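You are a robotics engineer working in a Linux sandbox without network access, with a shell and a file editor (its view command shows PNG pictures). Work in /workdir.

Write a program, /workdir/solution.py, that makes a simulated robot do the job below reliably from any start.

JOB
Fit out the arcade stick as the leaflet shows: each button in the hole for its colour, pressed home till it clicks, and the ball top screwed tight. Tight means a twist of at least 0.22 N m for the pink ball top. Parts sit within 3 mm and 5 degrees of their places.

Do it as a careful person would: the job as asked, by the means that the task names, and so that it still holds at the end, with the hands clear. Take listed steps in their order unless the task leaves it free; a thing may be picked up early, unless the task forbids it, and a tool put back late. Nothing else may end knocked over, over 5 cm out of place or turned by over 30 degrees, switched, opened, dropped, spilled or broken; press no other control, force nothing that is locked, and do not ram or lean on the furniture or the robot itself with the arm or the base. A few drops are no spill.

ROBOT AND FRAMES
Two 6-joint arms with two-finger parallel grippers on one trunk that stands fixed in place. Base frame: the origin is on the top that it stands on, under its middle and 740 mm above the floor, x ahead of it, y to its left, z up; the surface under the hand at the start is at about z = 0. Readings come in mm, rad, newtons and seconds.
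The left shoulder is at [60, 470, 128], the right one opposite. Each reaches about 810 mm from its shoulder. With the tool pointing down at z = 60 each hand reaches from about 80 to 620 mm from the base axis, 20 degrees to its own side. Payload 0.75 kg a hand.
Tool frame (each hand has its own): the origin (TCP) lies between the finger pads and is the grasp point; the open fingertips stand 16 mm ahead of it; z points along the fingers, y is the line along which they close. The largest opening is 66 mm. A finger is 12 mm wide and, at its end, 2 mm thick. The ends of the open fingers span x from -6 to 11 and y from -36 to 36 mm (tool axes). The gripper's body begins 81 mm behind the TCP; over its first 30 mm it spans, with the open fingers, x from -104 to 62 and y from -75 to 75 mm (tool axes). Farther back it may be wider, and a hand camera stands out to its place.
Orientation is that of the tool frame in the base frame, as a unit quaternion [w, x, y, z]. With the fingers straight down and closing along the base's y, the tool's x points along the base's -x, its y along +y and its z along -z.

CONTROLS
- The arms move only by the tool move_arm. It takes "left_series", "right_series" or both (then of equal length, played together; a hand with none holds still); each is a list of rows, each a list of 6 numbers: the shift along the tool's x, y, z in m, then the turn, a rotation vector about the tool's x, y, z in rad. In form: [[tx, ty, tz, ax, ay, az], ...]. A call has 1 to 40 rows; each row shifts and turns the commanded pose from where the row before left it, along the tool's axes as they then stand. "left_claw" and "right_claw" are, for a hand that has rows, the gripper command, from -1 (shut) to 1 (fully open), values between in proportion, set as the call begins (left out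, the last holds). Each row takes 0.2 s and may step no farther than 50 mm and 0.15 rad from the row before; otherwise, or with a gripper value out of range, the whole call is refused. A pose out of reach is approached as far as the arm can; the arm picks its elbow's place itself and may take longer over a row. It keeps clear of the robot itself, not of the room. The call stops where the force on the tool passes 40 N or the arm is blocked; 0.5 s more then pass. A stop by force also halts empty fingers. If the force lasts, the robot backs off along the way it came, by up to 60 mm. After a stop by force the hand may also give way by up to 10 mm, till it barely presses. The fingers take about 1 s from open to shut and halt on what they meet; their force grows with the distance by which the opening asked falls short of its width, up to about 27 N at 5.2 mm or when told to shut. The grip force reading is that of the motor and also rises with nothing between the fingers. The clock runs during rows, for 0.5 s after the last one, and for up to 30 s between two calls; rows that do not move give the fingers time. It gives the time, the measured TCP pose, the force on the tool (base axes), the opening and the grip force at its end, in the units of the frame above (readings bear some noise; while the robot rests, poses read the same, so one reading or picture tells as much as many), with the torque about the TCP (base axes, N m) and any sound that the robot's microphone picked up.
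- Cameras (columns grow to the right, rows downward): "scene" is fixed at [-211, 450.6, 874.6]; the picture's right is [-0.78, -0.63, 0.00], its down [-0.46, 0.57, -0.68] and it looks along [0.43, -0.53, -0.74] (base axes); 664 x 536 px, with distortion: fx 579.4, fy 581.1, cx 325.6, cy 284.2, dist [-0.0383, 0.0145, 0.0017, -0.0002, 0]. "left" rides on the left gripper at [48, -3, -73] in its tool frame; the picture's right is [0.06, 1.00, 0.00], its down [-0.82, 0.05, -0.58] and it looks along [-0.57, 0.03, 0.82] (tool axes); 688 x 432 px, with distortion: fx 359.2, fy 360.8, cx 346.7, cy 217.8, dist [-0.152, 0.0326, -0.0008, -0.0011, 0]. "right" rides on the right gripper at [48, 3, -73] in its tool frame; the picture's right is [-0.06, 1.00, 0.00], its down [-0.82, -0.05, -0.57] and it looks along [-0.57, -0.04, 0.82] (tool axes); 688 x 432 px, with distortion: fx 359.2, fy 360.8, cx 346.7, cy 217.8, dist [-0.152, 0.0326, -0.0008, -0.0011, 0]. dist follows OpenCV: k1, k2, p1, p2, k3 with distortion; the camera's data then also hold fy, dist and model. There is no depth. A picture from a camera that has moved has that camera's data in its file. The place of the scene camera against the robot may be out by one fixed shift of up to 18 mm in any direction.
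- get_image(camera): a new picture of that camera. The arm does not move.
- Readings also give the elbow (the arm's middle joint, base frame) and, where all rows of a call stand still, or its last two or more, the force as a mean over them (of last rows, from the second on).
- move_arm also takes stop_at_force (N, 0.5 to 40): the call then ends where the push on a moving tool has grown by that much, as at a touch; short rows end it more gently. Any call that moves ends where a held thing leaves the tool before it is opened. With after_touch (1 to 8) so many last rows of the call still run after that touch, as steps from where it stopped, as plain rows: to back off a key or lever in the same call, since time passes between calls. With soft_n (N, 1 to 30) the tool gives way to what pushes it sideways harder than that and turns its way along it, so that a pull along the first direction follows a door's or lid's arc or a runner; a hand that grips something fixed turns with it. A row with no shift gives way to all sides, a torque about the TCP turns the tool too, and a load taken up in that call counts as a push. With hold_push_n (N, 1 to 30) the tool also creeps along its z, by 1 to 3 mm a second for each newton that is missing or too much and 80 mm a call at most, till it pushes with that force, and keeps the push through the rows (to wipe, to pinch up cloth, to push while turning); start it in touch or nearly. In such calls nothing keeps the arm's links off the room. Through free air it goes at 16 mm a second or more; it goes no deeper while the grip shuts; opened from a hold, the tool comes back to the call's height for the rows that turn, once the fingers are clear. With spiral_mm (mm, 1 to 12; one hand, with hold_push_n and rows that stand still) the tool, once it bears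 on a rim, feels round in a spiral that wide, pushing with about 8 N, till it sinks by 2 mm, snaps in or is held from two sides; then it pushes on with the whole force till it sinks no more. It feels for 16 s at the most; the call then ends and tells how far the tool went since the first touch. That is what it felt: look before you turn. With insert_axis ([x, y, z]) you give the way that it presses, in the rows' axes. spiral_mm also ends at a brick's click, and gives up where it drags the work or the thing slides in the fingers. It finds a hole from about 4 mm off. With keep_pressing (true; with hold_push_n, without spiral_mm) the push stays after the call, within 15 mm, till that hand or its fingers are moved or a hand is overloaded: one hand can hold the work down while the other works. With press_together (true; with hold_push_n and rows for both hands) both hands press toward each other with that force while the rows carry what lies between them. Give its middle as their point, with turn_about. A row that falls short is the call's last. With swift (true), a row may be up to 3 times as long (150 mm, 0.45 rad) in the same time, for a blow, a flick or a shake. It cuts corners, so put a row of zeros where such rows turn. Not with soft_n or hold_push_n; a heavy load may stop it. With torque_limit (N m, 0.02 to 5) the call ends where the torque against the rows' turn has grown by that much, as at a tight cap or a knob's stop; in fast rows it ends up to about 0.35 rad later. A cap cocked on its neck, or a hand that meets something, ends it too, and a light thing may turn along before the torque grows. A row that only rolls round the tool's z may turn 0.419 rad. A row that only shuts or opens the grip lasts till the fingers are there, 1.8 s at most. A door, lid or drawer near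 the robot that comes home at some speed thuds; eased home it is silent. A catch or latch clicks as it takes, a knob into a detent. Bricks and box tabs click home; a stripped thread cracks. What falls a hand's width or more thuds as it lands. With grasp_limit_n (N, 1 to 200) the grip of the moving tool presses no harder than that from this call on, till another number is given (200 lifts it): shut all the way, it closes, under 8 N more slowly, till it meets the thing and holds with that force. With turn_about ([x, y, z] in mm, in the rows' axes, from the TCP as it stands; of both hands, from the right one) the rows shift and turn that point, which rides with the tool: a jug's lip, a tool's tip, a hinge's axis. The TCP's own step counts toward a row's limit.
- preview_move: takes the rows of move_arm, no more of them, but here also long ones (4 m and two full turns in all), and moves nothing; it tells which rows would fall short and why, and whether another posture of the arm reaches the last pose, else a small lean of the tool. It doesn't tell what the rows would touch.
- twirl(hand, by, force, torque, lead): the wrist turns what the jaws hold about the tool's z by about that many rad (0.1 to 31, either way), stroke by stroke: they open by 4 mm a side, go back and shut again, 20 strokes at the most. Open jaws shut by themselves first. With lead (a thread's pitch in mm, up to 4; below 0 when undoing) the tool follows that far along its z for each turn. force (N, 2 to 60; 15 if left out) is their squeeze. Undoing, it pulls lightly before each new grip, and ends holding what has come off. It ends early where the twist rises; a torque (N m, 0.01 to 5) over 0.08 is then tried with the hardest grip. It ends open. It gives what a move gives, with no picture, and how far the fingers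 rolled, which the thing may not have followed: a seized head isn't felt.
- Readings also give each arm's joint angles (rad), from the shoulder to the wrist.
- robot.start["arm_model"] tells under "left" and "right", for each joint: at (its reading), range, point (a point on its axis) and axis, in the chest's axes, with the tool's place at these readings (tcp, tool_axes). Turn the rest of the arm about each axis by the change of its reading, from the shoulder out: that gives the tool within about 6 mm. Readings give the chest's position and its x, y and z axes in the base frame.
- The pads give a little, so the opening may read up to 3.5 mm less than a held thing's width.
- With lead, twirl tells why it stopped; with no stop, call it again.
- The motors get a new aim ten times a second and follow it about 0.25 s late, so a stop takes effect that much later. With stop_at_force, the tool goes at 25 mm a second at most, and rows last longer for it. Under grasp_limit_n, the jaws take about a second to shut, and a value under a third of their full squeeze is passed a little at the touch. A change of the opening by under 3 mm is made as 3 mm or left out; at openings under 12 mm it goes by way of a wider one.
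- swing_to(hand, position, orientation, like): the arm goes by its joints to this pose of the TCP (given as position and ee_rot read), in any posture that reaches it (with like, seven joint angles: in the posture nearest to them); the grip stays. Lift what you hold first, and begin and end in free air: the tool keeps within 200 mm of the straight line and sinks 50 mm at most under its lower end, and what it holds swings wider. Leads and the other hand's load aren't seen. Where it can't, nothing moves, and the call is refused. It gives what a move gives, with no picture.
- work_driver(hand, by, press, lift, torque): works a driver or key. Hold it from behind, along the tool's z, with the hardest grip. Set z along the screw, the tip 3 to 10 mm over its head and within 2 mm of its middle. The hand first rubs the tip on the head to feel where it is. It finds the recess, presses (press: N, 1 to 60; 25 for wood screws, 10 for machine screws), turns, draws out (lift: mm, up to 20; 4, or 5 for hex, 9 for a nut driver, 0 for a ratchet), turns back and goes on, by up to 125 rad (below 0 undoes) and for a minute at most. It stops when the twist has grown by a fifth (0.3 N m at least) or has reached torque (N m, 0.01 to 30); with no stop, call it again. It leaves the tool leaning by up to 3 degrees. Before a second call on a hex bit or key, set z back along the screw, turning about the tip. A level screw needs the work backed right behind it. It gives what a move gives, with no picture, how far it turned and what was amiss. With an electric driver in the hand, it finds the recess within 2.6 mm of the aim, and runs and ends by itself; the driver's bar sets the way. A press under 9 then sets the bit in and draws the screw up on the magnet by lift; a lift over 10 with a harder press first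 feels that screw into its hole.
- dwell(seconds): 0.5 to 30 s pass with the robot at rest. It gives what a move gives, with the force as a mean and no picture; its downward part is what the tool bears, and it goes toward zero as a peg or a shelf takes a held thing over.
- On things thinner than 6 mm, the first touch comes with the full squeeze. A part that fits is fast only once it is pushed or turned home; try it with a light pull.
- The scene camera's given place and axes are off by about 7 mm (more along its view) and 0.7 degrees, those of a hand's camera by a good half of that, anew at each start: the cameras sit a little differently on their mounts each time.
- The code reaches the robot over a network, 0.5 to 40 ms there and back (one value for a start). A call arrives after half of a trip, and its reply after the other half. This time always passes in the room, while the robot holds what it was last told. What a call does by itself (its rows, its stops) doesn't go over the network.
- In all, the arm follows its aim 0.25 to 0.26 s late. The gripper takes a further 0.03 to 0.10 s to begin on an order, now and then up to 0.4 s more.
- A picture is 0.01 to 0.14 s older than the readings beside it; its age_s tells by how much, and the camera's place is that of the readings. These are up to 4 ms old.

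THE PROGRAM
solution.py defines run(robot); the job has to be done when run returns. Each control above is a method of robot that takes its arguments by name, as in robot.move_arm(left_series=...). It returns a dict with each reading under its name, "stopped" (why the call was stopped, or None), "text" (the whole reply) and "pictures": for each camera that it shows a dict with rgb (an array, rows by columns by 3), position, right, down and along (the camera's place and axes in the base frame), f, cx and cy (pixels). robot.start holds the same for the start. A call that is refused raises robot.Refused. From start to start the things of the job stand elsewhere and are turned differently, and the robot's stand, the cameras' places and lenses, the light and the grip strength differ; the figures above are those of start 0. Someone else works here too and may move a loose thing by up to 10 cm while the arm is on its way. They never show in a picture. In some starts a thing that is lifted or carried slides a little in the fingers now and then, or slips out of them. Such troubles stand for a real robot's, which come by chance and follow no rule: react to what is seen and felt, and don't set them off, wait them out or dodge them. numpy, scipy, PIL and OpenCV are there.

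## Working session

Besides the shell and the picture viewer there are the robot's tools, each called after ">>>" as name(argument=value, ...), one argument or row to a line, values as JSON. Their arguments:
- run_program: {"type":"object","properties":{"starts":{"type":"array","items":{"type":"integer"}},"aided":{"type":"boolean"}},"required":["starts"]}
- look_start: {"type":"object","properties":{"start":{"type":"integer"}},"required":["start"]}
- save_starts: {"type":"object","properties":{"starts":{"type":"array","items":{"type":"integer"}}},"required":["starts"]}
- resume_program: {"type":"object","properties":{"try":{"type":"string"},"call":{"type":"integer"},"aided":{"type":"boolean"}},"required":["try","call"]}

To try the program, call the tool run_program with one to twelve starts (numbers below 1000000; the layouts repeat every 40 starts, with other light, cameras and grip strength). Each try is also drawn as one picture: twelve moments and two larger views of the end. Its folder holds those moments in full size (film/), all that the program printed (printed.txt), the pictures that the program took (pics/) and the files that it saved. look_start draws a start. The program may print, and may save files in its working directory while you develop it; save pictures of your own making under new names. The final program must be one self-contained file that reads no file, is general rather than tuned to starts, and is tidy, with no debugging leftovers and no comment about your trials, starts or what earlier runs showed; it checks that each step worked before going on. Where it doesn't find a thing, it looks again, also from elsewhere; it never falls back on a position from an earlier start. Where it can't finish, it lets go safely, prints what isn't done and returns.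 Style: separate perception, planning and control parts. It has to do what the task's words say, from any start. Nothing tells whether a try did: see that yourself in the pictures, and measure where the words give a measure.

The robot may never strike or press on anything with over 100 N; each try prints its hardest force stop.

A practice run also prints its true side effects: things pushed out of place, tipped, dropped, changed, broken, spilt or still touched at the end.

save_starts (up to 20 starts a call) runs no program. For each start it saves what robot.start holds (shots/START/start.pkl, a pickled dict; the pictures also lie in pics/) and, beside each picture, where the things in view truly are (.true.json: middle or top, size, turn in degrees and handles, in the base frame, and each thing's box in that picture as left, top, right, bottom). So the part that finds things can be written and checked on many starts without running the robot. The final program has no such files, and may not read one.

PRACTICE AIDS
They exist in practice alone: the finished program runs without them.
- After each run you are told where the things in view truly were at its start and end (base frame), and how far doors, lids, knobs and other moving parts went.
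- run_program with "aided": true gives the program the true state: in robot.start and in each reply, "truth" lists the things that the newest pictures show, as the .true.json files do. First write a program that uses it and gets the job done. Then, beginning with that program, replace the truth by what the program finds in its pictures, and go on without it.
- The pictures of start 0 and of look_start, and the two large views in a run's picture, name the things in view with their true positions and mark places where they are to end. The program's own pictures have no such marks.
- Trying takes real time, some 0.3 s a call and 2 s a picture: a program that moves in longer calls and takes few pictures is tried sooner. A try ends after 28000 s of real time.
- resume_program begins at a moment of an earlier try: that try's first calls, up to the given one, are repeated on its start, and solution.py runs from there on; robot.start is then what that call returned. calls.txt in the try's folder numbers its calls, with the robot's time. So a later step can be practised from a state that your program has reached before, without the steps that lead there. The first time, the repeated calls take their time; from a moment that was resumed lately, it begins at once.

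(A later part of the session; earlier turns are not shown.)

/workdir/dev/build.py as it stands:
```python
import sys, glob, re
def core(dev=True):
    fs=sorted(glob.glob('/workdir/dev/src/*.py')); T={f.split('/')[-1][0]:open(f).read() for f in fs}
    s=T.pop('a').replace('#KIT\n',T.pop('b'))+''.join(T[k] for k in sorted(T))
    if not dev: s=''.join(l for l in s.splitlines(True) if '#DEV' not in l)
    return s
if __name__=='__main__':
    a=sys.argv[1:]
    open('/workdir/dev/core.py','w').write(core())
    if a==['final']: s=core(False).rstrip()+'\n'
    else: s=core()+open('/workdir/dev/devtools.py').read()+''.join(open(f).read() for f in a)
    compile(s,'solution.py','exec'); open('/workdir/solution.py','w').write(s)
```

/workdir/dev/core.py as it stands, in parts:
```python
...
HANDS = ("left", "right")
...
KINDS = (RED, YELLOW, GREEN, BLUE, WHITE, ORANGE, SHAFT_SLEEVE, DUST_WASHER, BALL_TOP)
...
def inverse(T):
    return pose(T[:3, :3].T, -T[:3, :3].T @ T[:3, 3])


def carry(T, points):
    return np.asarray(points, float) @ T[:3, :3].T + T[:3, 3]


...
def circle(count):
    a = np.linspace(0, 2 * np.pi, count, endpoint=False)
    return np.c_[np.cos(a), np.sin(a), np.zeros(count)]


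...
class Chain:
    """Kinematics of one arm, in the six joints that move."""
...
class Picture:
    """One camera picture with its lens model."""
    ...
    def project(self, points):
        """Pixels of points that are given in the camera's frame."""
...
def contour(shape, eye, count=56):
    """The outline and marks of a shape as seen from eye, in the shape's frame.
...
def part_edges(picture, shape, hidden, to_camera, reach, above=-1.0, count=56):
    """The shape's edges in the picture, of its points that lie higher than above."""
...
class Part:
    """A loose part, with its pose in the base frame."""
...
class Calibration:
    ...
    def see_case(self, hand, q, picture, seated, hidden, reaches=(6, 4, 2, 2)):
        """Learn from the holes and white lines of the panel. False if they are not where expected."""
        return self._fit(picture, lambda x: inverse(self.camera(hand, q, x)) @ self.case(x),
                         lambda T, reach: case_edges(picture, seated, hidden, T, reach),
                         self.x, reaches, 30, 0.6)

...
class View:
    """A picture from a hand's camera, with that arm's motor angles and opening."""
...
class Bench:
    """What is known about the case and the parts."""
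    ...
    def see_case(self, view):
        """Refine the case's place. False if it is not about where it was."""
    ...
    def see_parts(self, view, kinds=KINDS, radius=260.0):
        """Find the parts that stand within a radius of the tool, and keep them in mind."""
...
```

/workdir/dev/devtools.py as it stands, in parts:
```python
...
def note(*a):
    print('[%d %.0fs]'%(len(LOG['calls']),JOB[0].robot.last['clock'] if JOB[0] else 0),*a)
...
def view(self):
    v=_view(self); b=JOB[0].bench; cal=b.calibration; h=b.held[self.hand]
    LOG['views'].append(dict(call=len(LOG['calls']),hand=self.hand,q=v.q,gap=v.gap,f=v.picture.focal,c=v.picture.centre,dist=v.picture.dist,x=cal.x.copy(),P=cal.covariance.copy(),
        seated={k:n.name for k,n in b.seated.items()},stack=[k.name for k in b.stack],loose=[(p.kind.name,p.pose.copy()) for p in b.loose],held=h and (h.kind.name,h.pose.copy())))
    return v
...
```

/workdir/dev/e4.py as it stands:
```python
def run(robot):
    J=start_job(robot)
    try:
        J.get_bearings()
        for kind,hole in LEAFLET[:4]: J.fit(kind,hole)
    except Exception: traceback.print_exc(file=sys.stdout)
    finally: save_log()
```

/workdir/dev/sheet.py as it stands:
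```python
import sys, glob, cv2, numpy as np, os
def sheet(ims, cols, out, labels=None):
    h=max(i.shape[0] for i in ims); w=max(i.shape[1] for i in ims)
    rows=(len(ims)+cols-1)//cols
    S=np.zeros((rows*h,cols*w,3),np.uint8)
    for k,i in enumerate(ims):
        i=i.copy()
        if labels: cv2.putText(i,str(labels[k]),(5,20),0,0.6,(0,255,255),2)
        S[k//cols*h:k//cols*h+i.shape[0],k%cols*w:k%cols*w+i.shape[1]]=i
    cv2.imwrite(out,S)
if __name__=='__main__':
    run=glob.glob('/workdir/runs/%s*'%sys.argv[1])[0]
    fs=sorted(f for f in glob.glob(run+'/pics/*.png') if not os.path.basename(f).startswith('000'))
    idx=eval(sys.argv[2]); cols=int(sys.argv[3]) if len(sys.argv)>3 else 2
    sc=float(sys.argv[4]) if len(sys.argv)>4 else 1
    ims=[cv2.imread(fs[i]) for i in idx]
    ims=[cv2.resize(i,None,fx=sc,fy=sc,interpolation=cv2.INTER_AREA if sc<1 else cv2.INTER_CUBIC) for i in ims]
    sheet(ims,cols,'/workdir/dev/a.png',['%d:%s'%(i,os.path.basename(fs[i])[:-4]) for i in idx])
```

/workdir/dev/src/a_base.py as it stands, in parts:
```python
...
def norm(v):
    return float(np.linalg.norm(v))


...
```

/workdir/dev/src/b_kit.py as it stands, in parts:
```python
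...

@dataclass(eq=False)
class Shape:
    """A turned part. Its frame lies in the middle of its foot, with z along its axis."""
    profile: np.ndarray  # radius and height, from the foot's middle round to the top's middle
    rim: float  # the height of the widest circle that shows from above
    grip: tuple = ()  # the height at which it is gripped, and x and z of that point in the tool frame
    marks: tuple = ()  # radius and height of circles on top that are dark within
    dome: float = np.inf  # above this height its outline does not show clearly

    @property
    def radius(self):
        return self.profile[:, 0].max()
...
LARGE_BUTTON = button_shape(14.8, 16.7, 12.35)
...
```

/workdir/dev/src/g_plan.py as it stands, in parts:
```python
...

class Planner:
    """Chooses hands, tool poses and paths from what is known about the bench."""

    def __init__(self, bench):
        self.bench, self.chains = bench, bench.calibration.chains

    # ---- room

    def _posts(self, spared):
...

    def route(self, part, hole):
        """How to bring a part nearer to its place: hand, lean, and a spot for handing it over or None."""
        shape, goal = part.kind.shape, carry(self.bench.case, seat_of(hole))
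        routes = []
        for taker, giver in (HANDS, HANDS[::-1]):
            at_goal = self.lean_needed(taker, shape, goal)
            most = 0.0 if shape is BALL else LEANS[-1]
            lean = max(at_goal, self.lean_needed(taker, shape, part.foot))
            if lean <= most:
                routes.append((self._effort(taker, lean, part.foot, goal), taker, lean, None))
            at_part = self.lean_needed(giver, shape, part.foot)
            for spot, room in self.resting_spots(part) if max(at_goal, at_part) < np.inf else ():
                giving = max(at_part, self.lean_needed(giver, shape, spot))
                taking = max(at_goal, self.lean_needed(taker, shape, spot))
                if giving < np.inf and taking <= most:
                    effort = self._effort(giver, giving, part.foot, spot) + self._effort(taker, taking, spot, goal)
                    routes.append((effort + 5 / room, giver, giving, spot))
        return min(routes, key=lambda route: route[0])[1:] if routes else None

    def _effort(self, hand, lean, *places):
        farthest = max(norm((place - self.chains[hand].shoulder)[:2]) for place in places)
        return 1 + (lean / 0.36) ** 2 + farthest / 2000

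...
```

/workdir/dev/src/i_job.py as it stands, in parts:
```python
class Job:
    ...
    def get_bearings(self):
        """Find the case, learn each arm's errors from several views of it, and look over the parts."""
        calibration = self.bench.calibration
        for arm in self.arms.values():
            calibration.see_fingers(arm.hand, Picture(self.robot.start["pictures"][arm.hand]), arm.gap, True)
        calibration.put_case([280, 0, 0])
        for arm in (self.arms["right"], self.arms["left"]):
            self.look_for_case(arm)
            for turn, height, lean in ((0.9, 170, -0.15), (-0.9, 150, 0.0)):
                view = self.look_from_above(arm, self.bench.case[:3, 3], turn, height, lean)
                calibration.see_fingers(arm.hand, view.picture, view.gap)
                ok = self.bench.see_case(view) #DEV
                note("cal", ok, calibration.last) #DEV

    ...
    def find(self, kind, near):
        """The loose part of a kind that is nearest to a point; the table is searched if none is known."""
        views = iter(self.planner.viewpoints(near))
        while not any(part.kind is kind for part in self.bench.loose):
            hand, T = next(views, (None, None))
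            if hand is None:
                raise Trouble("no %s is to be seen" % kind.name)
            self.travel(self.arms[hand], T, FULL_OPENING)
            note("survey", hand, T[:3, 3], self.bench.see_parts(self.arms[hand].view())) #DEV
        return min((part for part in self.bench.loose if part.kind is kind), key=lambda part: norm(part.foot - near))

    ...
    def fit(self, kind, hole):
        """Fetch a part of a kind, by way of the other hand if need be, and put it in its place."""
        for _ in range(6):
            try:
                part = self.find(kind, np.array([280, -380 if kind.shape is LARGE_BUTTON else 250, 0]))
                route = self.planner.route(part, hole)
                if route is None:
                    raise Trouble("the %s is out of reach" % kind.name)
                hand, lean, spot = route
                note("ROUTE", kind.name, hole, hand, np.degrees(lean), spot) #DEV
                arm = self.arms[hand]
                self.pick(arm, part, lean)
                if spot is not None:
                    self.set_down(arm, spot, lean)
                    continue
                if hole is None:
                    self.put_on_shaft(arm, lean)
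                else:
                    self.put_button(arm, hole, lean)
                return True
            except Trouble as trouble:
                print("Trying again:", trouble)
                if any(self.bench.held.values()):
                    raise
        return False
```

```bash
cd /workdir && python3 - <<'E'
p='/workdir/dev/src/g_plan.py'; s=open(p).read()
s=s.replace('''    def route(self, part, hole):
        """How to bring a part nearer to its place: hand, lean, and a spot for handing it over or None."""
''','''    def route(self, parts, hole):
        """The best way to bring one of these parts nearer to its place, or None."""
        return min((route for part in parts for route in self._routes(part, hole)),
                   key=lambda route: route.effort, default=None)

    def _routes(self, part, hole):
''').replace('''        routes = []
        for taker''','''        for taker''').replace('routes.append((self._effort(taker, lean, part.foot, goal), taker, lean, None))','yield Route(part, taker, lean, None, self._effort(taker, lean, part.foot, goal))').replace('routes.append((effort + 5 / room, giver, giving, spot))','yield Route(part, giver, giving, spot, effort + 5 / room)').replace('''        return min(routes, key=lambda route: route[0])[1:] if routes else None
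''','').replace('''class Planner:''','''@dataclass
class Route:
    """A hand takes a part to its place, or else to a spot on the panel from which the other hand can."""
    part: Part
    hand: str
    lean: float
    spot: np.ndarray
    effort: float


class Planner:''')
open(p,'w').write(s)
p='/workdir/dev/src/i_job.py'; s=open(p).read()
s=s.replace('''        """The loose part of a kind that is nearest to a point; the table is searched if none is known."""''','''        """The loose parts of a kind. If none is known, the table is searched, first near a point."""''')
s=s.replace('''        return min((part for part in self.bench.loose if part.kind is kind), key=lambda part: norm(part.foot - near))''','''        return [part for part in self.bench.loose if part.kind is kind]''')
s=s.replace('''                part = self.find(kind, np.array([280, -380 if kind.shape is LARGE_BUTTON else 250, 0]))
                route = self.planner.route(part, hole)
''','''                route = self.planner.route(self.find(kind, np.array([200, -380 if kind.shape is LARGE_BUTTON else 250, 0])), hole)
''').replace('hand, lean, spot = route','part, hand, lean, spot = route.part, route.hand, route.lean, route.spot')
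s=s.replace('''            note("survey", hand, T[:3, 3], self.bench.see_parts(self.arms[hand].view())) #DEV
''','''            seen = self.bench.see_parts(self.arms[hand].view())
            note("survey", hand, T[:3, 3], seen) #DEV
''')
s=s.replace('''                ok = self.bench.see_case(view) #DEV
                note("cal", ok, calibration.last) #DEV''','''                self.bench.see_case(view)
                note("cal", calibration.last) #DEV''')
open(p,'w').write(s)
E
python3 dev/build.py dev/e4.py
```

```text
(no output)
```

>>> run_program(
  starts=[0],
  aided=true,
)

```text
start 0: the program ran to its end; ended at 488 s after 291 calls; force stops 1, the hardest at 40 N; side effects: none; picture: runs/014_start0/film.png
truly, at the start (base frame, mm): arcade stick case middle [290.0, -51.0, 44.0], turned -90.0 degrees; shaft sleeve middle [303.0, 179.0, 17.0], turned -100.0 degrees; dust washer middle [316.0, 253.0, 17.0], turned -100.0 degrees; red arcade button middle [300.0, -355.0, 18.0], turned -90.0 degrees; yellow arcade button middle [225.0, -280.0, 18.0], turned -90.0 degrees; green arcade button middle [375.0, -355.0, 18.0], turned -90.0 degrees; blue arcade button middle [225.0, -430.0, 18.0], turned -90.0 degrees; yellow arcade button middle [300.0, -430.0, 18.0], turned -90.0 degrees; blue arcade button middle [375.0, -280.0, 18.0], turned -90.0 degrees; red arcade button middle [225.0, -355.0, 18.0], turned -90.0 degrees; green arcade button middle [300.0, -280.0, 18.0], turned -90.0 degrees; small white button middle [218.0, 271.0, 18.0], turned -100.0 degrees; small orange button middle [204.0, 197.0, 18.0], turned -100.0 degrees; small white button middle [231.0, 345.0, 18.0], turned -100.0 degrees; pink ball top middle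 [329.0, 327.0, 20.0], turned -100.0 degrees; purple t-shirt middle [592.0, 438.0, 44.0], its own corners (two of the hem, then the upper outer ends) [[498.0, 430.0, 3.0], [602.0, 456.0, 2.0], [511.0, 309.0, 12.0], [523.0, 497.0, 1.0]], the middle of its top edge [702.0, 406.0, 5.0], 12% lying open
truly, at the end (base frame, mm): arcade stick case middle [293.0, -38.0, 44.0], turned -93.0 degrees; shaft sleeve middle [303.0, 179.0, 17.0], turned -100.0 degrees; dust washer middle [316.0, 253.0, 17.0], turned -100.0 degrees; red arcade button middle [290.0, -26.0, 48.0], turned -54.0 degrees; yellow arcade button middle [225.0, -280.0, 18.0], turned -90.0 degrees; green arcade button middle [375.0, -355.0, 18.0], turned -90.0 degrees; blue arcade button middle [225.0, -430.0, 18.0], turned -90.0 degrees; yellow arcade button middle [300.0, -430.0, 18.0], turned -90.0 degrees; blue arcade button middle [375.0, -280.0, 18.0], turned -90.0 degrees; red arcade button middle [225.0, -355.0, 18.0], turned -90.0 degrees; green arcade button middle [300.0, -280.0, 18.0], turned -90.0 degrees; small white button middle [354.0, -141.0, 48.0], turned -120.0 degrees; small orange button middle [356.0, -104.0, 48.0], turned -58.0 degrees; small white button middle [358.0, -67.0, 48.0], turned -119.0 degrees; pink ball top middle [329.0, 327.0, 20.0], turned -100.0 degrees; arcade stick leaflet middle [583.0, -73.0, 133.0], turned -91.0 degrees
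 -0.2 ]
[240 420s] line up [-0.39  0.6   0.01] tilt 0.3 in hand [ 1.26 -0.09 30.02] [0.34 0.13] q 0.88 (155, 178)
[242 422s] line up [-0.39 -0.55 -0.13] tilt 0.1 in hand [ 1.26 -0.14 30.01] [0.34 0.28] q 0.89 (157, 176)
[243 425s]   missed by [ 0.75  0.91 -0.57]
[245 427s] line up [-0.12 -0.79  0.49] tilt 0.5 in hand [ 1.27 -0.13 30.02] [0.33 0.25] q 0.88 (150, 176)
[246 429s]   missed by [-0.35 -0.94 -1.12]
[248 431s] line up [-1.21  0.72 -0.14] tilt 0.1 in hand [ 1.32 -0.06 29.88] [0.29 0.12] q 0.87 (154, 179)
[250 433s] line up [-1.07 -0.39  1.59] tilt 0.5 in hand [ 1.28 -0.13 29.98] [0.33 0.28] q 0.88 (155, 178)
[251 436s]   missed by [-0.16 -0.68 -1.61]
[253 438s] line up [-0.08  0.24  1.48] tilt 0.5 in hand [ 1.3  -0.06 29.9 ] [0.35 0.14] q 0.86 (155, 179)
[255 440s] sunk [ 0.19 -0.04 -1.07] tilt 1.8 in hand [ 1.25 -0.27 28.7 ] [2.03 0.49] q 0.88 (145, 173)
[257 441s] line up [-0.88 -0.06  1.05] tilt 3.6 in hand [ 0.02 -0.15 29.5 ] [4.13 0.31] q 0.90 (159, 182)
[258 444s]   missed by [-1.95 -0.33 -2.7 ]
[260 446s] line up [-1.98  0.81  1.14] tilt 0.6 in hand [-0.09 -0.21 29.9 ] [4.11 0.45] q 0.86 (164, 185)
[261 448s]   missed by [ 0.81 -0.27  1.55]
[263 450s] line up [-0.27  1.18  0.05] tilt 0.2 in hand [-0.09 -0.11 29.99] [4.07 0.2 ] q 0.90 (163, 182)
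[264 452s]   missed by [-1.09  0.47 -0.11]
[266 454s] line up [ 0.68 -0.07 -1.44] tilt 0.7 in hand [-0.15 -0.12 30.03] [4.18 0.22] q 0.90 (160, 181)
[267 457s]   missed by [0.64 0.41 1.08]
[269 459s] line up [-0.31 -0.5   0.7 ] tilt 0.4 in hand [-0.06 -0.2  29.9 ] [4.07 0.44] q 0.88 (164, 178)
[270 461s]   missed by [0.7  0.13 0.71]
[272 463s] line up [-1.07 -0.2  -0.84] tilt 0.2 in hand [-0.07 -0.19 29.92] [4.06 0.39] q 0.88 (160, 182)
[273 465s]   missed by [-0.69 -1.26 -2.68]
[275 467s] line up [-0.42 -0.05  2.36] tilt 0.5 in hand [-0.04 -0.19 29.89] [4.02 0.4 ] q 0.89 (163, 184)
[278 471s] sunk [-0.92  0.47 -2.43] tilt 3.7 in hand [-1.34 -0.24 29.73] [7.59 0.58] q 0.90 (157, 175)
[280 473s] line up [-1.68  0.37  1.54] tilt 3.7 in hand [-1.38 -0.37 29.64] [7.77 0.89] q 0.90 (166, 187)
[281 475s]   missed by [ 0.36  0.62 -0.1 ]
[283 477s] line up [ 0.18 -0.17 -0.42] tilt 0.6 in hand [-1.56 -0.31 29.85] [8.08 0.77] q 0.88 (170, 185)
[285 479s] sunk [-0.79  0.44 -9.34] tilt 2.8 in hand [-2.65 -0.43 30.42] [10.35  1.03] q 0.80 (154, 172)
[289 485s] over button [-0.7   0.13  5.53]
[290 486s]    << heard: snap | stops so far: 2, the hardest at 40 N
[290 486s] press 10 [0.07 1.21 0.69] [ 3.   6.4 16.3] 1
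```

```bash
cd /workdir && cut -c1-210 runs/014_start0/printed.txt | head -150
```

```text
[2 5s] case [284.94 -55.44  -1.57] 0.49858778715133667 (279, 279)
[4 9s] cal (341, 346)
[6 14s] cal (295, 295)
[9 23s] case [272.35 -58.43  -1.64] 0.6321702003479004 (490, 490)
[11 27s] cal (324, 324)
[14 35s] cal (137, 138)
[16 37s] survey left [170. 260. 210.] [dust washer [309.4 244.3  17.2] q1.00, shaft sleeve [294.  175.5   1.6] q0.96, small orange button [195.7 194.5   3.5] q0.91]
[18 38s] survey left [300. 260. 210.] [dust washer [309.2 244.4  17.1] q1.00, shaft sleeve [293.8 175.7   1.4] q0.96, small orange button [195.7 194.3   3.7] q0.89]
[20 40s] survey left [170. 400. 210.] [dust washer [308.8 243.7  17.5] q1.00, shaft sleeve [293.6 175.4   1.5] q0.96, small orange button [195.5 194.2   3.4] q0.93]
[22 42s] survey left [300. 400. 210.] [dust washer [309.5 244.8  16.9] q1.00, shaft sleeve [294.  175.9   1.5] q0.96, small orange button [195.9 194.9   3.4] q0.90]
[24 44s] survey left [170.  70. 210.] [dust washer [308.3 244.7  16.8] q1.00, shaft sleeve [292.9 175.2   1.7] q0.97, small orange button [194.7 194.6   3.2] q0.89]
[26 46s] survey left [400. 260. 210.] [dust washer [308.5 245.1  16.8] q1.00, shaft sleeve [293.1 175.8   1.4] q0.97, small orange button [194.9 194.4   3.6] q0.90]
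[28 48s] survey left [300.  70. 210.] [shaft sleeve [292.  175.    1.4] q0.92, small white button [209.1 266.5   4.6] q0.90, small orange button [194.  193.6   3.9] q0.89, dust washer [307.2 245.2  17. ] q0.89]
[28 48s] ROUTE small white button 0 left 20.0 None
Trying again: the small white button is not where it was
[33 59s] survey left [170. 260. 210.] []
[35 64s] survey left [300. 260. 210.] []
[37 66s] survey left [170. 400. 210.] []
[39 71s] survey left [300. 400. 210.] []
[41 78s] survey left [170.  70. 210.] []
[43 82s] survey left [400. 260. 210.] []
[45 86s] survey left [300.  70. 210.] [small orange button [195.6 191.7   4.6] q0.97]
[47 90s] survey left [400. 400. 210.] [dust washer [309.6 245.5  17.6] q1.00, small orange button [196.5 193.5   4.3] q0.97, shaft sleeve [294.6 174.3   2.4] q0.88]
[49 92s] survey left [170. 530. 210.] [dust washer [308.8 245.9  16.5] q1.00, shaft sleeve [294.  174.5   2. ] q0.99]
[51 95s] survey left [300. 530. 210.] []
[54 100s] survey right [170. -70. 210.] []
[57 104s] survey right [300. -70. 210.] [green button [ 295.6 -285.9    2.4] q0.98, yellow button [ 220.1 -285.5    3.1] q0.95, shaft sleeve [299.4 176.6   1.2] q0.93]
[59 106s] survey left [400. 530. 210.] []
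[62 110s] survey right [ 170. -260.  210.] [blue button [ 371.6 -283.8    2.7] q0.99, red button [ 295.8 -359.     2.7] q0.97, green button [ 371.6 -359.4    2.4] q0.95, green button [ 295.2 -283.5    3.8] q0.9
[64 113s] survey right [ 300. -260.  210.] [red button [ 294.8 -360.     3.4] q0.96, yellow button [ 294.7 -436.     1.8] q0.91, blue button [ 369.9 -284.9    3.1] q0.91, green button [ 369.8 -360.2    3. ] q0.
[66 116s] survey right [ 400. -260.  210.] [blue button [ 369.5 -285.     4.3] q0.89, green button [ 368.9 -360.2    3.4] q0.87]
[68 119s] survey right [ 170. -400.  210.] [yellow button [ 293.4 -433.8    4.2] q0.96, red button [ 294.  -358.9    3.2] q0.96, blue button [ 370.5 -283.6    1.5] q0.96, blue button [ 219.2 -433.7    2.8] q0.9
[70 123s] survey right [ 300. -400.  210.] [yellow button [ 293.3 -434.1    3.8] q0.97, red button [ 293.5 -359.1    3.1] q0.96, green button [ 293.4 -283.8    1.9] q0.90, green button [ 367.9 -359.3    3.1] q0
[72 126s] survey right [ 400. -400.  210.] [green button [ 367.9 -359.9    3.3] q0.93, blue button [ 368.  -284.3    2. ] q0.90]
[74 129s] survey right [ 170. -530.  210.] [yellow button [ 291.4 -433.5    3.5] q0.98, yellow button [ 218.1 -281.     0.5] q0.98, blue button [ 211.  -439.5    3.5] q0.82, red button [ 212.1 -366.9    4.4] q0
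[76 132s] survey right [ 300. -530.  210.] [red button [ 292.4 -357.5    0.5] q0.90, yellow button [ 292.1 -433.5    2.2] q0.88, green button [ 292.5 -282.     0.7] q0.88]
[78 135s] survey right [ 400. -530.  210.] [blue button [ 367.3 -283.3    1.5] q0.94, green button [ 367.  -358.2    0.4] q0.87]
Trying again: no small white button is to be seen
[80 136s] survey left [170. 260. 210.] []
[82 138s] survey left [300. 260. 210.] []
[84 139s] survey left [170. 400. 210.] []
[87 143s] survey left [300. 400. 210.] []
[91 147s] survey left [170.  70. 210.] []
[96 157s] survey left [400. 260. 210.] []
[99 161s] survey left [300.  70. 210.] []
[102 164s] survey left [400. 400. 210.] []
[104 167s]    << stops so far: 1, the hardest at 40 N | stopped in row 4 (left hand): the force on the tool passed its limit at 40 N (the readings are from after the stop); the commanded pose is now the measure
Trying again: the left arm was stopped: stopped in row 4 (left hand): the force on the tool passed its limit at 40 N (the readings are from after the stop); the commanded pose is now the measured one
[105 173s]    << stops so far: 2, the hardest at 40 N | stopped in row 7 (left hand): the arm was blocked (hand on something outside); the commanded pose is now the measured one
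Trying again: the left arm was stopped: stopped in row 7 (left hand): the arm was blocked (hand on something outside); the commanded pose is now the measured one
[107 179s] survey left [170. 260. 210.] [dust washer [307.1 245.4  16.3] q1.00, ball top [323.6 319.4   2.8] q1.00, small orange button [194.  191.9   5.9] q0.96, small white button [223.1 338.1   6.8] q0.89, s
[107 179s] ROUTE small white button 0 left 20.0 None
[109 184s] hover small white button [225.1 339.4   5.3] q0.99 moved [ 1.91  1.31 -1.53]
[110 186s] down [ 0.7  -1.57 -0.29]
[111 188s] again [ 0.19 -2.32  0.8 ]
[112 189s] gripped 25.9
[114 196s] line up [11.71  3.71 18.14] tilt 1.8 in hand [ 9.39  0.05 30.08] [-19.03  -0.17] q 1.00 (152, 152)
[115 199s]   missed by [ 5.2   1.41 -4.04]
[117 201s] line up [-3.56  1.43 -3.29] tilt 8.5 in hand [11.47  1.18 28.1 ] [-25.74  -3.12] q 0.92 (129, 133)
[118 204s]   missed by [-1.29  1.83 -3.55]
[120 206s] line up [-1.54 -2.53 -4.02] tilt 10.6 in hand [14.    0.95 26.92] [-34.5   -2.52] q 0.82 (129, 130)
[121 209s]   missed by [-3.31  0.57 -2.97]
[123 211s] line up [-0.92 -0.6  -3.64] tilt 1.0 in hand [14.26  0.84 26.75] [-34.9   -2.33] q 0.82 (125, 127)
[124 214s]   missed by [-1.44  1.79 -3.61]
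[126 216s] line up [ 0.97 -0.83 -4.07] tilt 0.3 in hand [14.07  0.96 26.97] [-34.85  -2.54] q 0.85 (126, 128)
[127 219s]   missed by [-1.39 -0.33  0.37]
[129 221s] line up [-0.92 -0.2  -1.64] tilt 0.3 in hand [14.17  0.79 27.18] [-35.25  -2.24] q 0.87 (134, 145)
[130 224s]   missed by [-0.5  -0.56  1.28]
[132 226s] line up [-0.53 -0.45 -1.57] tilt 0.2 in hand [14.13  0.83 27.18] [-35.17  -2.29] q 0.87 (137, 145)
[133 229s]   missed by [0.62 0.19 1.57]
[136 233s] sunk [ 5.68  5.12 -9.19] tilt 2.1 in hand [10.91  2.59 32.59] [-34.44  -4.14] q 0.79 (122, 129)
[140 240s] over button [-0.47 -1.11  4.64]
[141 242s]    << heard: snap | stops so far: 2, the hardest at 40 N
[141 242s] press 10 [-0.66 -0.88  3.55] [-1.1  0.  16.7] 1
[142 243s] ROUTE small orange button 1 right 0.0 None
Trying again: the small orange button is not where it was
[144 247s] ROUTE small orange button 1 left 0.0 [330.04   2.46  54.  ]
[146 253s] hover small orange button [196.  192.1   5.5] q0.94 moved [ 1.97  0.13 -0.39]
[147 256s] down [-0.23  1.99 -0.56]
[148 258s] again [ 1.08 -1.79  0.86]
[149 259s] gripped 25.8
[153 268s] set down [ 1.28 -1.6   0.32]
[155 271s] ROUTE small orange button 1 right 0.0 None
[158 281s] hover small orange button [335.5   4.8  54.4] q0.94 moved [7.36 3.79 0.43]
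[160 284s] hover small orange button [334.8   4.3  54.8] q0.96 moved [-0.72 -0.52  0.33]
[161 287s] down [ 2.55 -3.87 -0.  ]
[162 289s] again [ 1.37 -0.96  2.53]
Trying again: the fingers did not get down beside the small orange button
[162 289s] ROUTE small orange button 1 right 0.0 None
[164 293s] hover small orange button [335.1   4.6  54.2] q0.98 moved [ 0.3   0.33 -0.54]
[165 296s] down [ 0.93 -1.53  2.88]
[166 298s] again [ 0.54 -1.84  1.46]
[167 298s] gripped 25.9
[169 303s] line up [ 0.65  0.57 11.34] tilt 1.0 in hand [ 2.39 -0.19 30.32] [0.13 0.44] q 0.97 (130, 134)
[170 305s]   missed by [-0.46  0.78  1.09]
[172 307s] line up [-0.03  0.8   0.35] tilt 0.1 in hand [ 2.43 -0.11 30.32] [0.06 0.25] q 0.97 (114, 122)
[173 310s]   missed by [-0.72  0.28 -0.87]
[175 312s] line up [-1.44  0.66  1.63] tilt 0.3 in hand [ 2.45 -0.17 30.26] [0.05 0.43] q 0.95 (114, 123)
[176 314s]   missed by [-0.91 -0.89 -0.63]
[178 316s] line up [ 0.01  0.14 -1.02] tilt 0.4 in hand [ 2.4  -0.13 30.41] [0.06 0.3 ] q 0.97 (107, 118)
[180 318s] sunk [-0.68  0.58 -0.96] tilt 0.2 in hand [ 2.45 -0.12 30.34] [0.01 0.3 ] q 0.95 (107, 115)
[182 319s] line up [ 0.38 -0.17  0.04] tilt 0.4 in hand [ 2.4  -0.14 30.33] [0.11 0.32] q 0.97 (109, 118)
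[183 322s]   missed by [0.43 0.44 1.86]
[185 324s] line up [ 0.16  0.08 -1.33] tilt 0.4 in hand [ 2.37 -0.13 30.43] [0.12 0.28] q 0.95 (105, 118)
[187 326s] sunk [-1.23  1.01 -8.68] tilt 2.3 in hand [ 1.07 -0.41 31.2 ] [2.45 1.06] q 0.93 (96, 105)
[191 331s] over button [0.42 1.31 6.44]
[192 333s] press 10 [-0.21  1.    0.78] [ 0.5  0.6 12.6] 0
[193 334s]    << heard: snap | stops so far: 2, the hardest at 40 N
[193 334s] press 17 [-0.52  0.4  -0.31] [ 1.1  2.6 21.3] 1
[194 335s] ROUTE small white button 2 left 0.0 [335.56   6.09  54.  ]
[196 340s] hover small white button [213.2 267.7   6.1] q0.88 moved [3.77 2.55 0.98]
[197 342s] down [ 0.62 -0.36  1.64]
[198 344s] again [-0.36 -0.68 -0.49]
[199 345s] gripped 25.9
[204 358s] set down [-0.63  2.92  1.32]
[206 361s] ROUTE small white button 2 right 0.0 None
[209 370s] hover small white button [338.    6.2  54.6] q0.86 moved [-0.31 -0.39  0.64]
[210 373s] down [-0.45  0.19  0.88]
[211 374s] gripped 25.8
[213 378s] line up [-0.07  0.56 14.26] tilt 0.6 in hand [ 4.65 -0.24 30.63] [-0.33  0.58] q 0.92 (125, 129)
[214 380s]   missed by [-1.26  0.39  3.72]
[216 382s] line up [0.44 1.03 0.93] tilt 0.4 in hand [ 4.66 -0.17 30.62] [-0.32  0.41] q 0.93 (100, 103)
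[218 385s] line up [-0.71  0.01 -1.1 ] tilt 0.2 in hand [ 4.7  -0.24 30.57] [-0.37  0.58] q 0.92 (90, 97)
[220 387s] line up [-0.89 -0.22  0.28] tilt 0.1 in hand [ 4.68 -0.25 30.65] [-0.39  0.6 ] q 0.94 (100, 103)
[221 389s]   missed by [-0.26  0.91 -0.41]
[223 391s] line up [-0.26 -0.33 -0.85] tilt 0.2 in hand [ 4.68 -0.25 30.58] [-0.33  0.57] q 0.95 (88, 93)
[225 393s] sunk [ -2.42   1.53 -11.84] tilt 5.8 in hand [ 1.32 -0.15 33.46] [5.22 0.54] q 0.76 (76, 80)
[229 399s] over button [0.26 0.53 6.26]
[230 400s]    << heard: snap | stops so far: 2, the hardest at 40 N
[230 400s] press 10 [-0.99 -0.86 -0.29] [ 1.2  2.5 18.3] 1
[231 402s] ROUTE red button 3 right 0.0 None
[233 406s] hover red button [ 293.5 -357.     3.8] q0.92 moved [1.14 0.44 3.3 ]
[234 409s] down [ 1.31 -0.2   0.07]
[235 410s] gripped 32.0
[237 416s] line up [ 2.08 -0.8   3.3 ] tilt 1.0 in hand [ 1.21 -0.06 30.09] [0.41 0.07] q 0.89 (164, 182)
[238 418s]   missed by [ 1.78 -1.37 -0.2 ]
[240 420s] line up [-0.39  0.6   0.01] tilt 0.3 in hand [ 1.26 -0.09 30.02] [0.34 0.13] q 0.88 (155, 178)
[242 422s] line up [-0.39 -0.55 -0.13] tilt 0.1 in hand [ 1.26 -0.14 30.01] [0.34 0.28] q 0.89 (157, 176)
[243 425s]   missed by [ 0.75  0.91 -0.57]
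[245 427s] line up [-0.12 -0.79  0.49] tilt 0.5 in hand [ 1.27 -0.13 30.02] [0.33 0.25] q 0.88 (150, 176)
[246 429s]   missed by [-0.35 -0.94 -1.12]
[248 431s] line up [-1.21  0.72 -0.14] tilt 0.1 in hand [ 1.32 -0.06 29.88] [0.29 0.12] q 0.87 (154, 179)
[250 433s] line up [-1.07 -0.39  1.59] tilt 0.5 in hand [ 1.28 -0.13 29.98] [0.33 0.28] q 0.88 (155, 178)
[251 436s]   missed by [-0.16 -0.68 -1.61]
[253 438s] line up [-0.08  0.24  1.48] tilt 0.5 in hand [ 1.3  -0.06 29.9 ] [0.35 0.14] q 0.86 (155, 179)
[255 440s] sunk [ 0.19 -0.04 -1.07] tilt 1.8 in hand [ 1.25 -0.27 28.7 ] [2.03 0.49] q 0.88 (145, 173)
[257 441s] line up [-0.88 -0.06  1.05] tilt 3.6 in hand [ 0.02 -0.15 29.5 ] [4.13 0.31] q 0.90 (159, 182)
[258 444s]   missed by [-1.95 -0.33 -2.7 ]
[260 446s] line up [-1.98  0.81  1.14] tilt 0.6 in hand [-0.09 -0.21 29.9 ] [4.11 0.45] q 0.86 (164, 185)
[261 448s]   missed by [ 0.81 -0.27  1.55]
```

View /workdir/runs/014_start0/film.png

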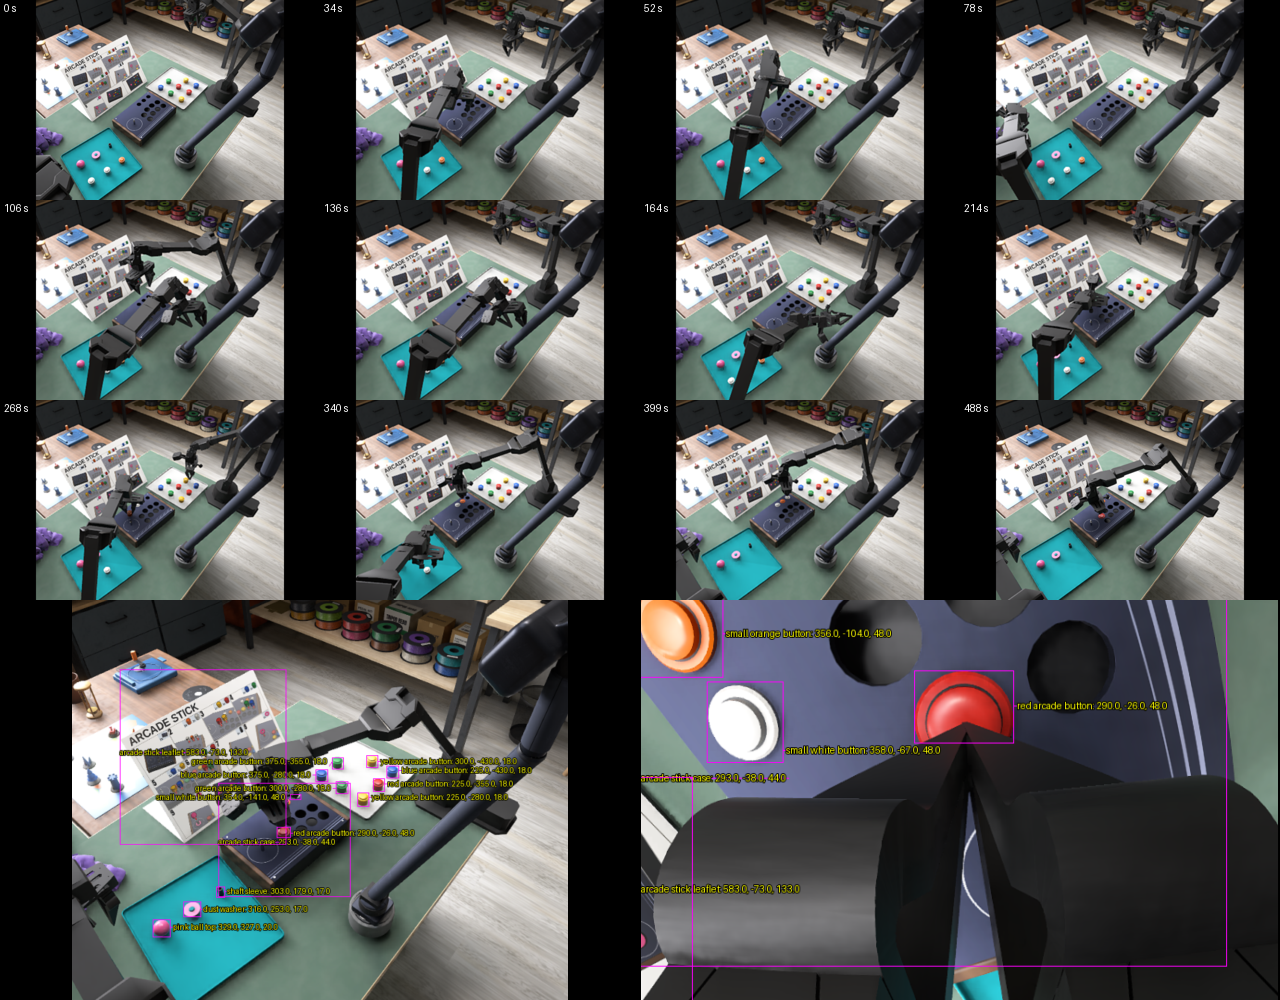

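```bash
cd /workdir && cat > dev/viz.py <<'E'
import sys,pickle,glob; sys.path.insert(0,'/workdir/dev')
from core import *
from sheet import sheet
np.set_printoptions(precision=2,suppress=True,linewidth=190)
K={k.name:k for k in KINDS}
class Run:
    def __init__(s,run):
        s.dir=glob.glob('/workdir/runs/%s*'%run)[0]; s.L=pickle.load(open(s.dir+'/log.pkl','rb')); s.calls=s.L['calls']
        s.chains={h:Chain(s.L['model'][h],np.array([0,0,128.])) for h in HANDS}; s.views={v['call']:v for v in s.L['views']}
    def rgb(s,n): return cv2.imread(glob.glob(s.dir+'/pics/%03d_*.png'%n)[0])[...,::-1].copy()
    def at(s,n):
        """bench and view as they were just before picture n was used"""
        v=s.views[n]; b=Bench(s.chains); b.calibration.x=v['x'].copy(); b.calibration.covariance=v['P'].copy()
        b.seated={k:K[m] for k,m in v['seated'].items()}; b.stack=[K[m] for m in v['stack']]; b.loose=[Part(K[m],T.copy()) for m,T in v['loose']]
        if v['held']: b.held[v['hand']]=Part(K[v['held'][0]],v['held'][1].copy())
        pic=Picture(dict(rgb=s.rgb(n),f=v['f'][0],fy=v['f'][1],cx=v['c'][0],cy=v['c'][1],dist=v['dist'],right=[1,0,0],down=[0,1,0],along=[0,0,1],position=[0,0,0]))
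        return b,View(v['hand'],v['q'],v['gap'],pic)
    def show(s,ns,cols=3,crop=(0,688,0,432,0.7)):
        sheet([cv2.resize(s.rgb(n)[crop[2]:crop[3],crop[0]:crop[1],::-1],None,fx=crop[4],fy=crop[4],interpolation=cv2.INTER_CUBIC if crop[4]>=1 else cv2.INTER_AREA) for n in ns],cols,'/workdir/dev/a.png',[str(n) for n in ns])
def crop(pic,px,marks,size=480,gamma=1.0,pad=12):
    c=(px.max(0)+px.min(0))/2; half=(px.max(0)-px.min(0)).max()/2+pad; s=size/2/half
    M=np.array([[s,0,size/2-s*c[0]],[0,s,size/2-s*c[1]]]); im=cv2.warpAffine(pic.rgb[...,::-1].copy(),M,(size,size),flags=cv2.INTER_CUBIC)
    im=(255*(im/255.)**gamma).astype(np.uint8)
    for pts,col in marks:
        for q in pts: cv2.circle(im,tuple(((M[:,:2]@q+M[:,2])*16).round().astype(int).tolist()),22,col,-1,cv2.LINE_AA,4)
    return im
def overlay(pic,shape,T,hidden=None,reach=2,**k):
    px=pic.project(carry(T,contour(shape,inverse(T)[:3,3])[0])); m=[(px,(0,255,255))]
    if hidden is not None: m.append((part_edges(pic,shape,hidden,T,reach).pixels,(255,0,255)))
    return crop(pic,px,m,**k)
if __name__=='__main__':
    a=sys.argv; Run(a[1]).show(list(eval(a[2])),int(a[3]) if len(a)>3 else 3,*([eval(a[4])] if len(a)>4 else []))
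E
python3 dev/viz.py 014 "[16,20,28,31,33,35,80,99,114,136,187,225]" 3; python3 - <<'E'
import sys; sys.path.insert(0,'/workdir/dev')
from viz import *
R=Run('014')
for n in list(range(26,50))+list(range(78,107)):
    name,k,r=R.calls[n-1]
    if name=='move_arm' and 'left_series' in k: print(n,len(k['left_series']),r['left_position'],np.array(r['left_joint angles']),r['left_contact_force'])
E
```

```text
27 31 [289.0, 29.6, 194.6] [ 1.11  0.64  0.    0.73 -0.05  1.9   3.05] [6.1, -12.4, 5.5]
29 40 [288.8, 30.1, 194.4] [ 1.11  0.64  0.    0.73 -0.05  1.9   3.05] [0.7, -2.2, -1.5]
30 11 [285.5, 10.3, 221.6] [ 1.13  0.84  0.    0.25 -0.05  2.14  3.02] [-1.3, 3.9, -1.2]
32 32 [433.0, 649.9, 227.8] [-0.26  0.04  0.    1.59 -0.41  1.34 -0.17] [-5.8, -1.9, -4.0]
34 19 [580.4, 497.6, 177.1] [ 0.05  0.51  0.    1.03 -0.27  1.5  -0.13] [12.4, -0.6, 3.0]
36 17 [616.4, 513.2, 236.2] [ 0.02  0.81  0.    0.3  -0.3   1.87 -0.2 ] [-7.4, -0.6, -2.2]
38 21 [622.2, 653.1, 126.3] [-0.23  0.62  0.    1.06 -0.29  1.12 -0.31] [-1.9, 0.4, -4.5]
40 31 [486.2, 321.7, 94.1] [ 0.47  0.27  0.    1.72 -0.38  1.    0.86] [0.4, 0.1, 3.4]
42 15 [537.5, 156.3, 112.1] [ 0.64  0.54  0.    1.23 -0.19  1.02  0.33] [-7.5, 6.2, -1.8]
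44 17 [255.2, 40.3, 90.5] [1.04 0.6  0.   1.19 0.25 1.58 1.04] [4.8, -8.6, -1.5]
46 25 [314.1, 4.4, 199.8] [0.99 0.89 0.   0.26 0.24 2.06 1.07] [-1.6, 2.6, -0.3]
48 27 [256.6, 11.0, 240.9] [1.11 0.81 0.   0.26 0.16 2.18 1.87] [-0.7, 1.7, -3.0]
79 36 [-9.1, -36.5, 212.8] [1.49 0.47 0.   1.05 0.57 1.56 3.05] [-1.2, 2.7, -0.9]
81 26 [31.6, -109.9, 95.2] [1.45 1.12 0.   0.24 0.53 1.84 3.04] [-0.4, 4.7, 0.9]
83 26 [32.5, -109.7, 96.0] [1.45 1.12 0.   0.23 0.53 1.84 3.04] [-1.9, 3.3, 1.2]
85 40 [31.9, -108.6, 92.1] [1.45 1.13 0.   0.23 0.53 1.85 3.05] [0.6, -1.3, 0.7]
86 10 [77.9, -128.5, 51.6] [1.41 0.97 0.   0.64 0.4  1.47 2.24] [2.5, -12.2, -0.1]
88 40 [61.5, -159.4, 83.6] [1.46 1.11 0.   0.25 0.35 1.58 2.36] [-0.9, 4.2, 0.2]
89 40 [59.7, -177.5, 95.2] [1.47 1.09 0.   0.27 0.33 1.48 2.37] [-1.4, 6.6, -1.7]
90 11 [60.1, -177.9, 94.0] [1.47 1.11 0.   0.24 0.33 1.49 2.37] [-1.1, 3.8, -0.6]
92 40 [59.8, -239.6, 268.8] [1.46 0.8  0.   0.55 0.56 0.85 3.06] [3.3, -15.5, 4.2]
93 40 [7.7, -219.0, 321.1] [1.46 0.89 0.   0.26 0.84 1.08 2.97] [-1.7, 5.3, -0.5]
94 40 [37.8, -221.7, 275.2] [1.34 1.09 0.   0.25 1.42 1.17 1.89] [0.1, 4.9, 1.1]
95 2 [37.2, -223.2, 249.3] [1.34 1.08 0.   0.34 1.44 1.17 1.82] [2.2, -3.9, -2.7]
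97 40 [41.7, -231.2, 273.0] [1.34 1.1  0.   0.28 1.52 1.11 2.15] [-1.8, 5.4, 0.5]
98 11 [19.7, -188.4, 252.5] [1.33 1.14 0.   0.25 1.53 1.39 1.61] [-1.7, 4.3, 1.4]
100 40 [4.8, -171.8, 113.6] [1.42 0.75 0.   1.42 1.91 0.92 1.53] [1.9, -8.8, -3.5]
101 1 [4.7, -171.5, 115.4] [1.42 0.74 0.   1.42 1.91 0.91 1.54] [1.6, -8.5, -4.3]
103 40 [88.5, -274.1, 51.3] [1.35 1.22 0.   0.59 1.45 0.74 2.55] [-2.5, 11.5, 2.5]
104 21 [87.0, -255.3, 52.5] [1.36 1.07 0.   0.87 1.57 0.69 2.29] [-2.8, 10.6, 2.0]
105 40 [81.0, -259.7, 73.7] [1.35 1.13 0.   0.79 1.73 0.81 1.86] [1.1, -6.6, -1.2]
106 27 [179.5, 269.1, 211.4] [ 0.97 -0.37  0.    2.    0.08  1.57  0.91] [2.3, -4.5, 1.4]Traceback (most recent call last):
  File "/workdir/dev/viz.py", line 32, in <module>
    a=sys.argv; Run(a[1]).show(list(eval(a[2])),int(a[3]) if len(a)>3 else 3,*([eval(a[4])] if len(a)>4 else []))
                ~~~~~~~~~~~~~~^^^^^^^^^^^^^^^^^^^^^^^^^^^^^^^^^^^^^^^^^^^^^^^^^^^^^^^^^^^^^^^^^^^^^^^^^^^^^^^^^^^
  File "/workdir/dev/viz.py", line 19, in show
    sheet([cv2.resize(s.rgb(n)[crop[2]:crop[3],crop[0]:crop[1],::-1],None,fx=crop[4],fy=crop[4],interpolation=cv2.INTER_CUBIC if crop[4]>=1 else cv2.INTER_AREA) for n in ns],cols,'/workdir/dev/a.png',[str(n) for n in ns])
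                      ~~~~~^^^
  File "/workdir/dev/viz.py", line 10, in rgb
    def rgb(s,n): return cv2.imread(glob.glob(s.dir+'/pics/%03d_*.png'%n)[0])[...,::-1].copy()
                                    ~~~~~~~~~~~~~~~~~~~~~~~~~~~~~~~~~~~~~^^^
IndexError: list index out of range
```

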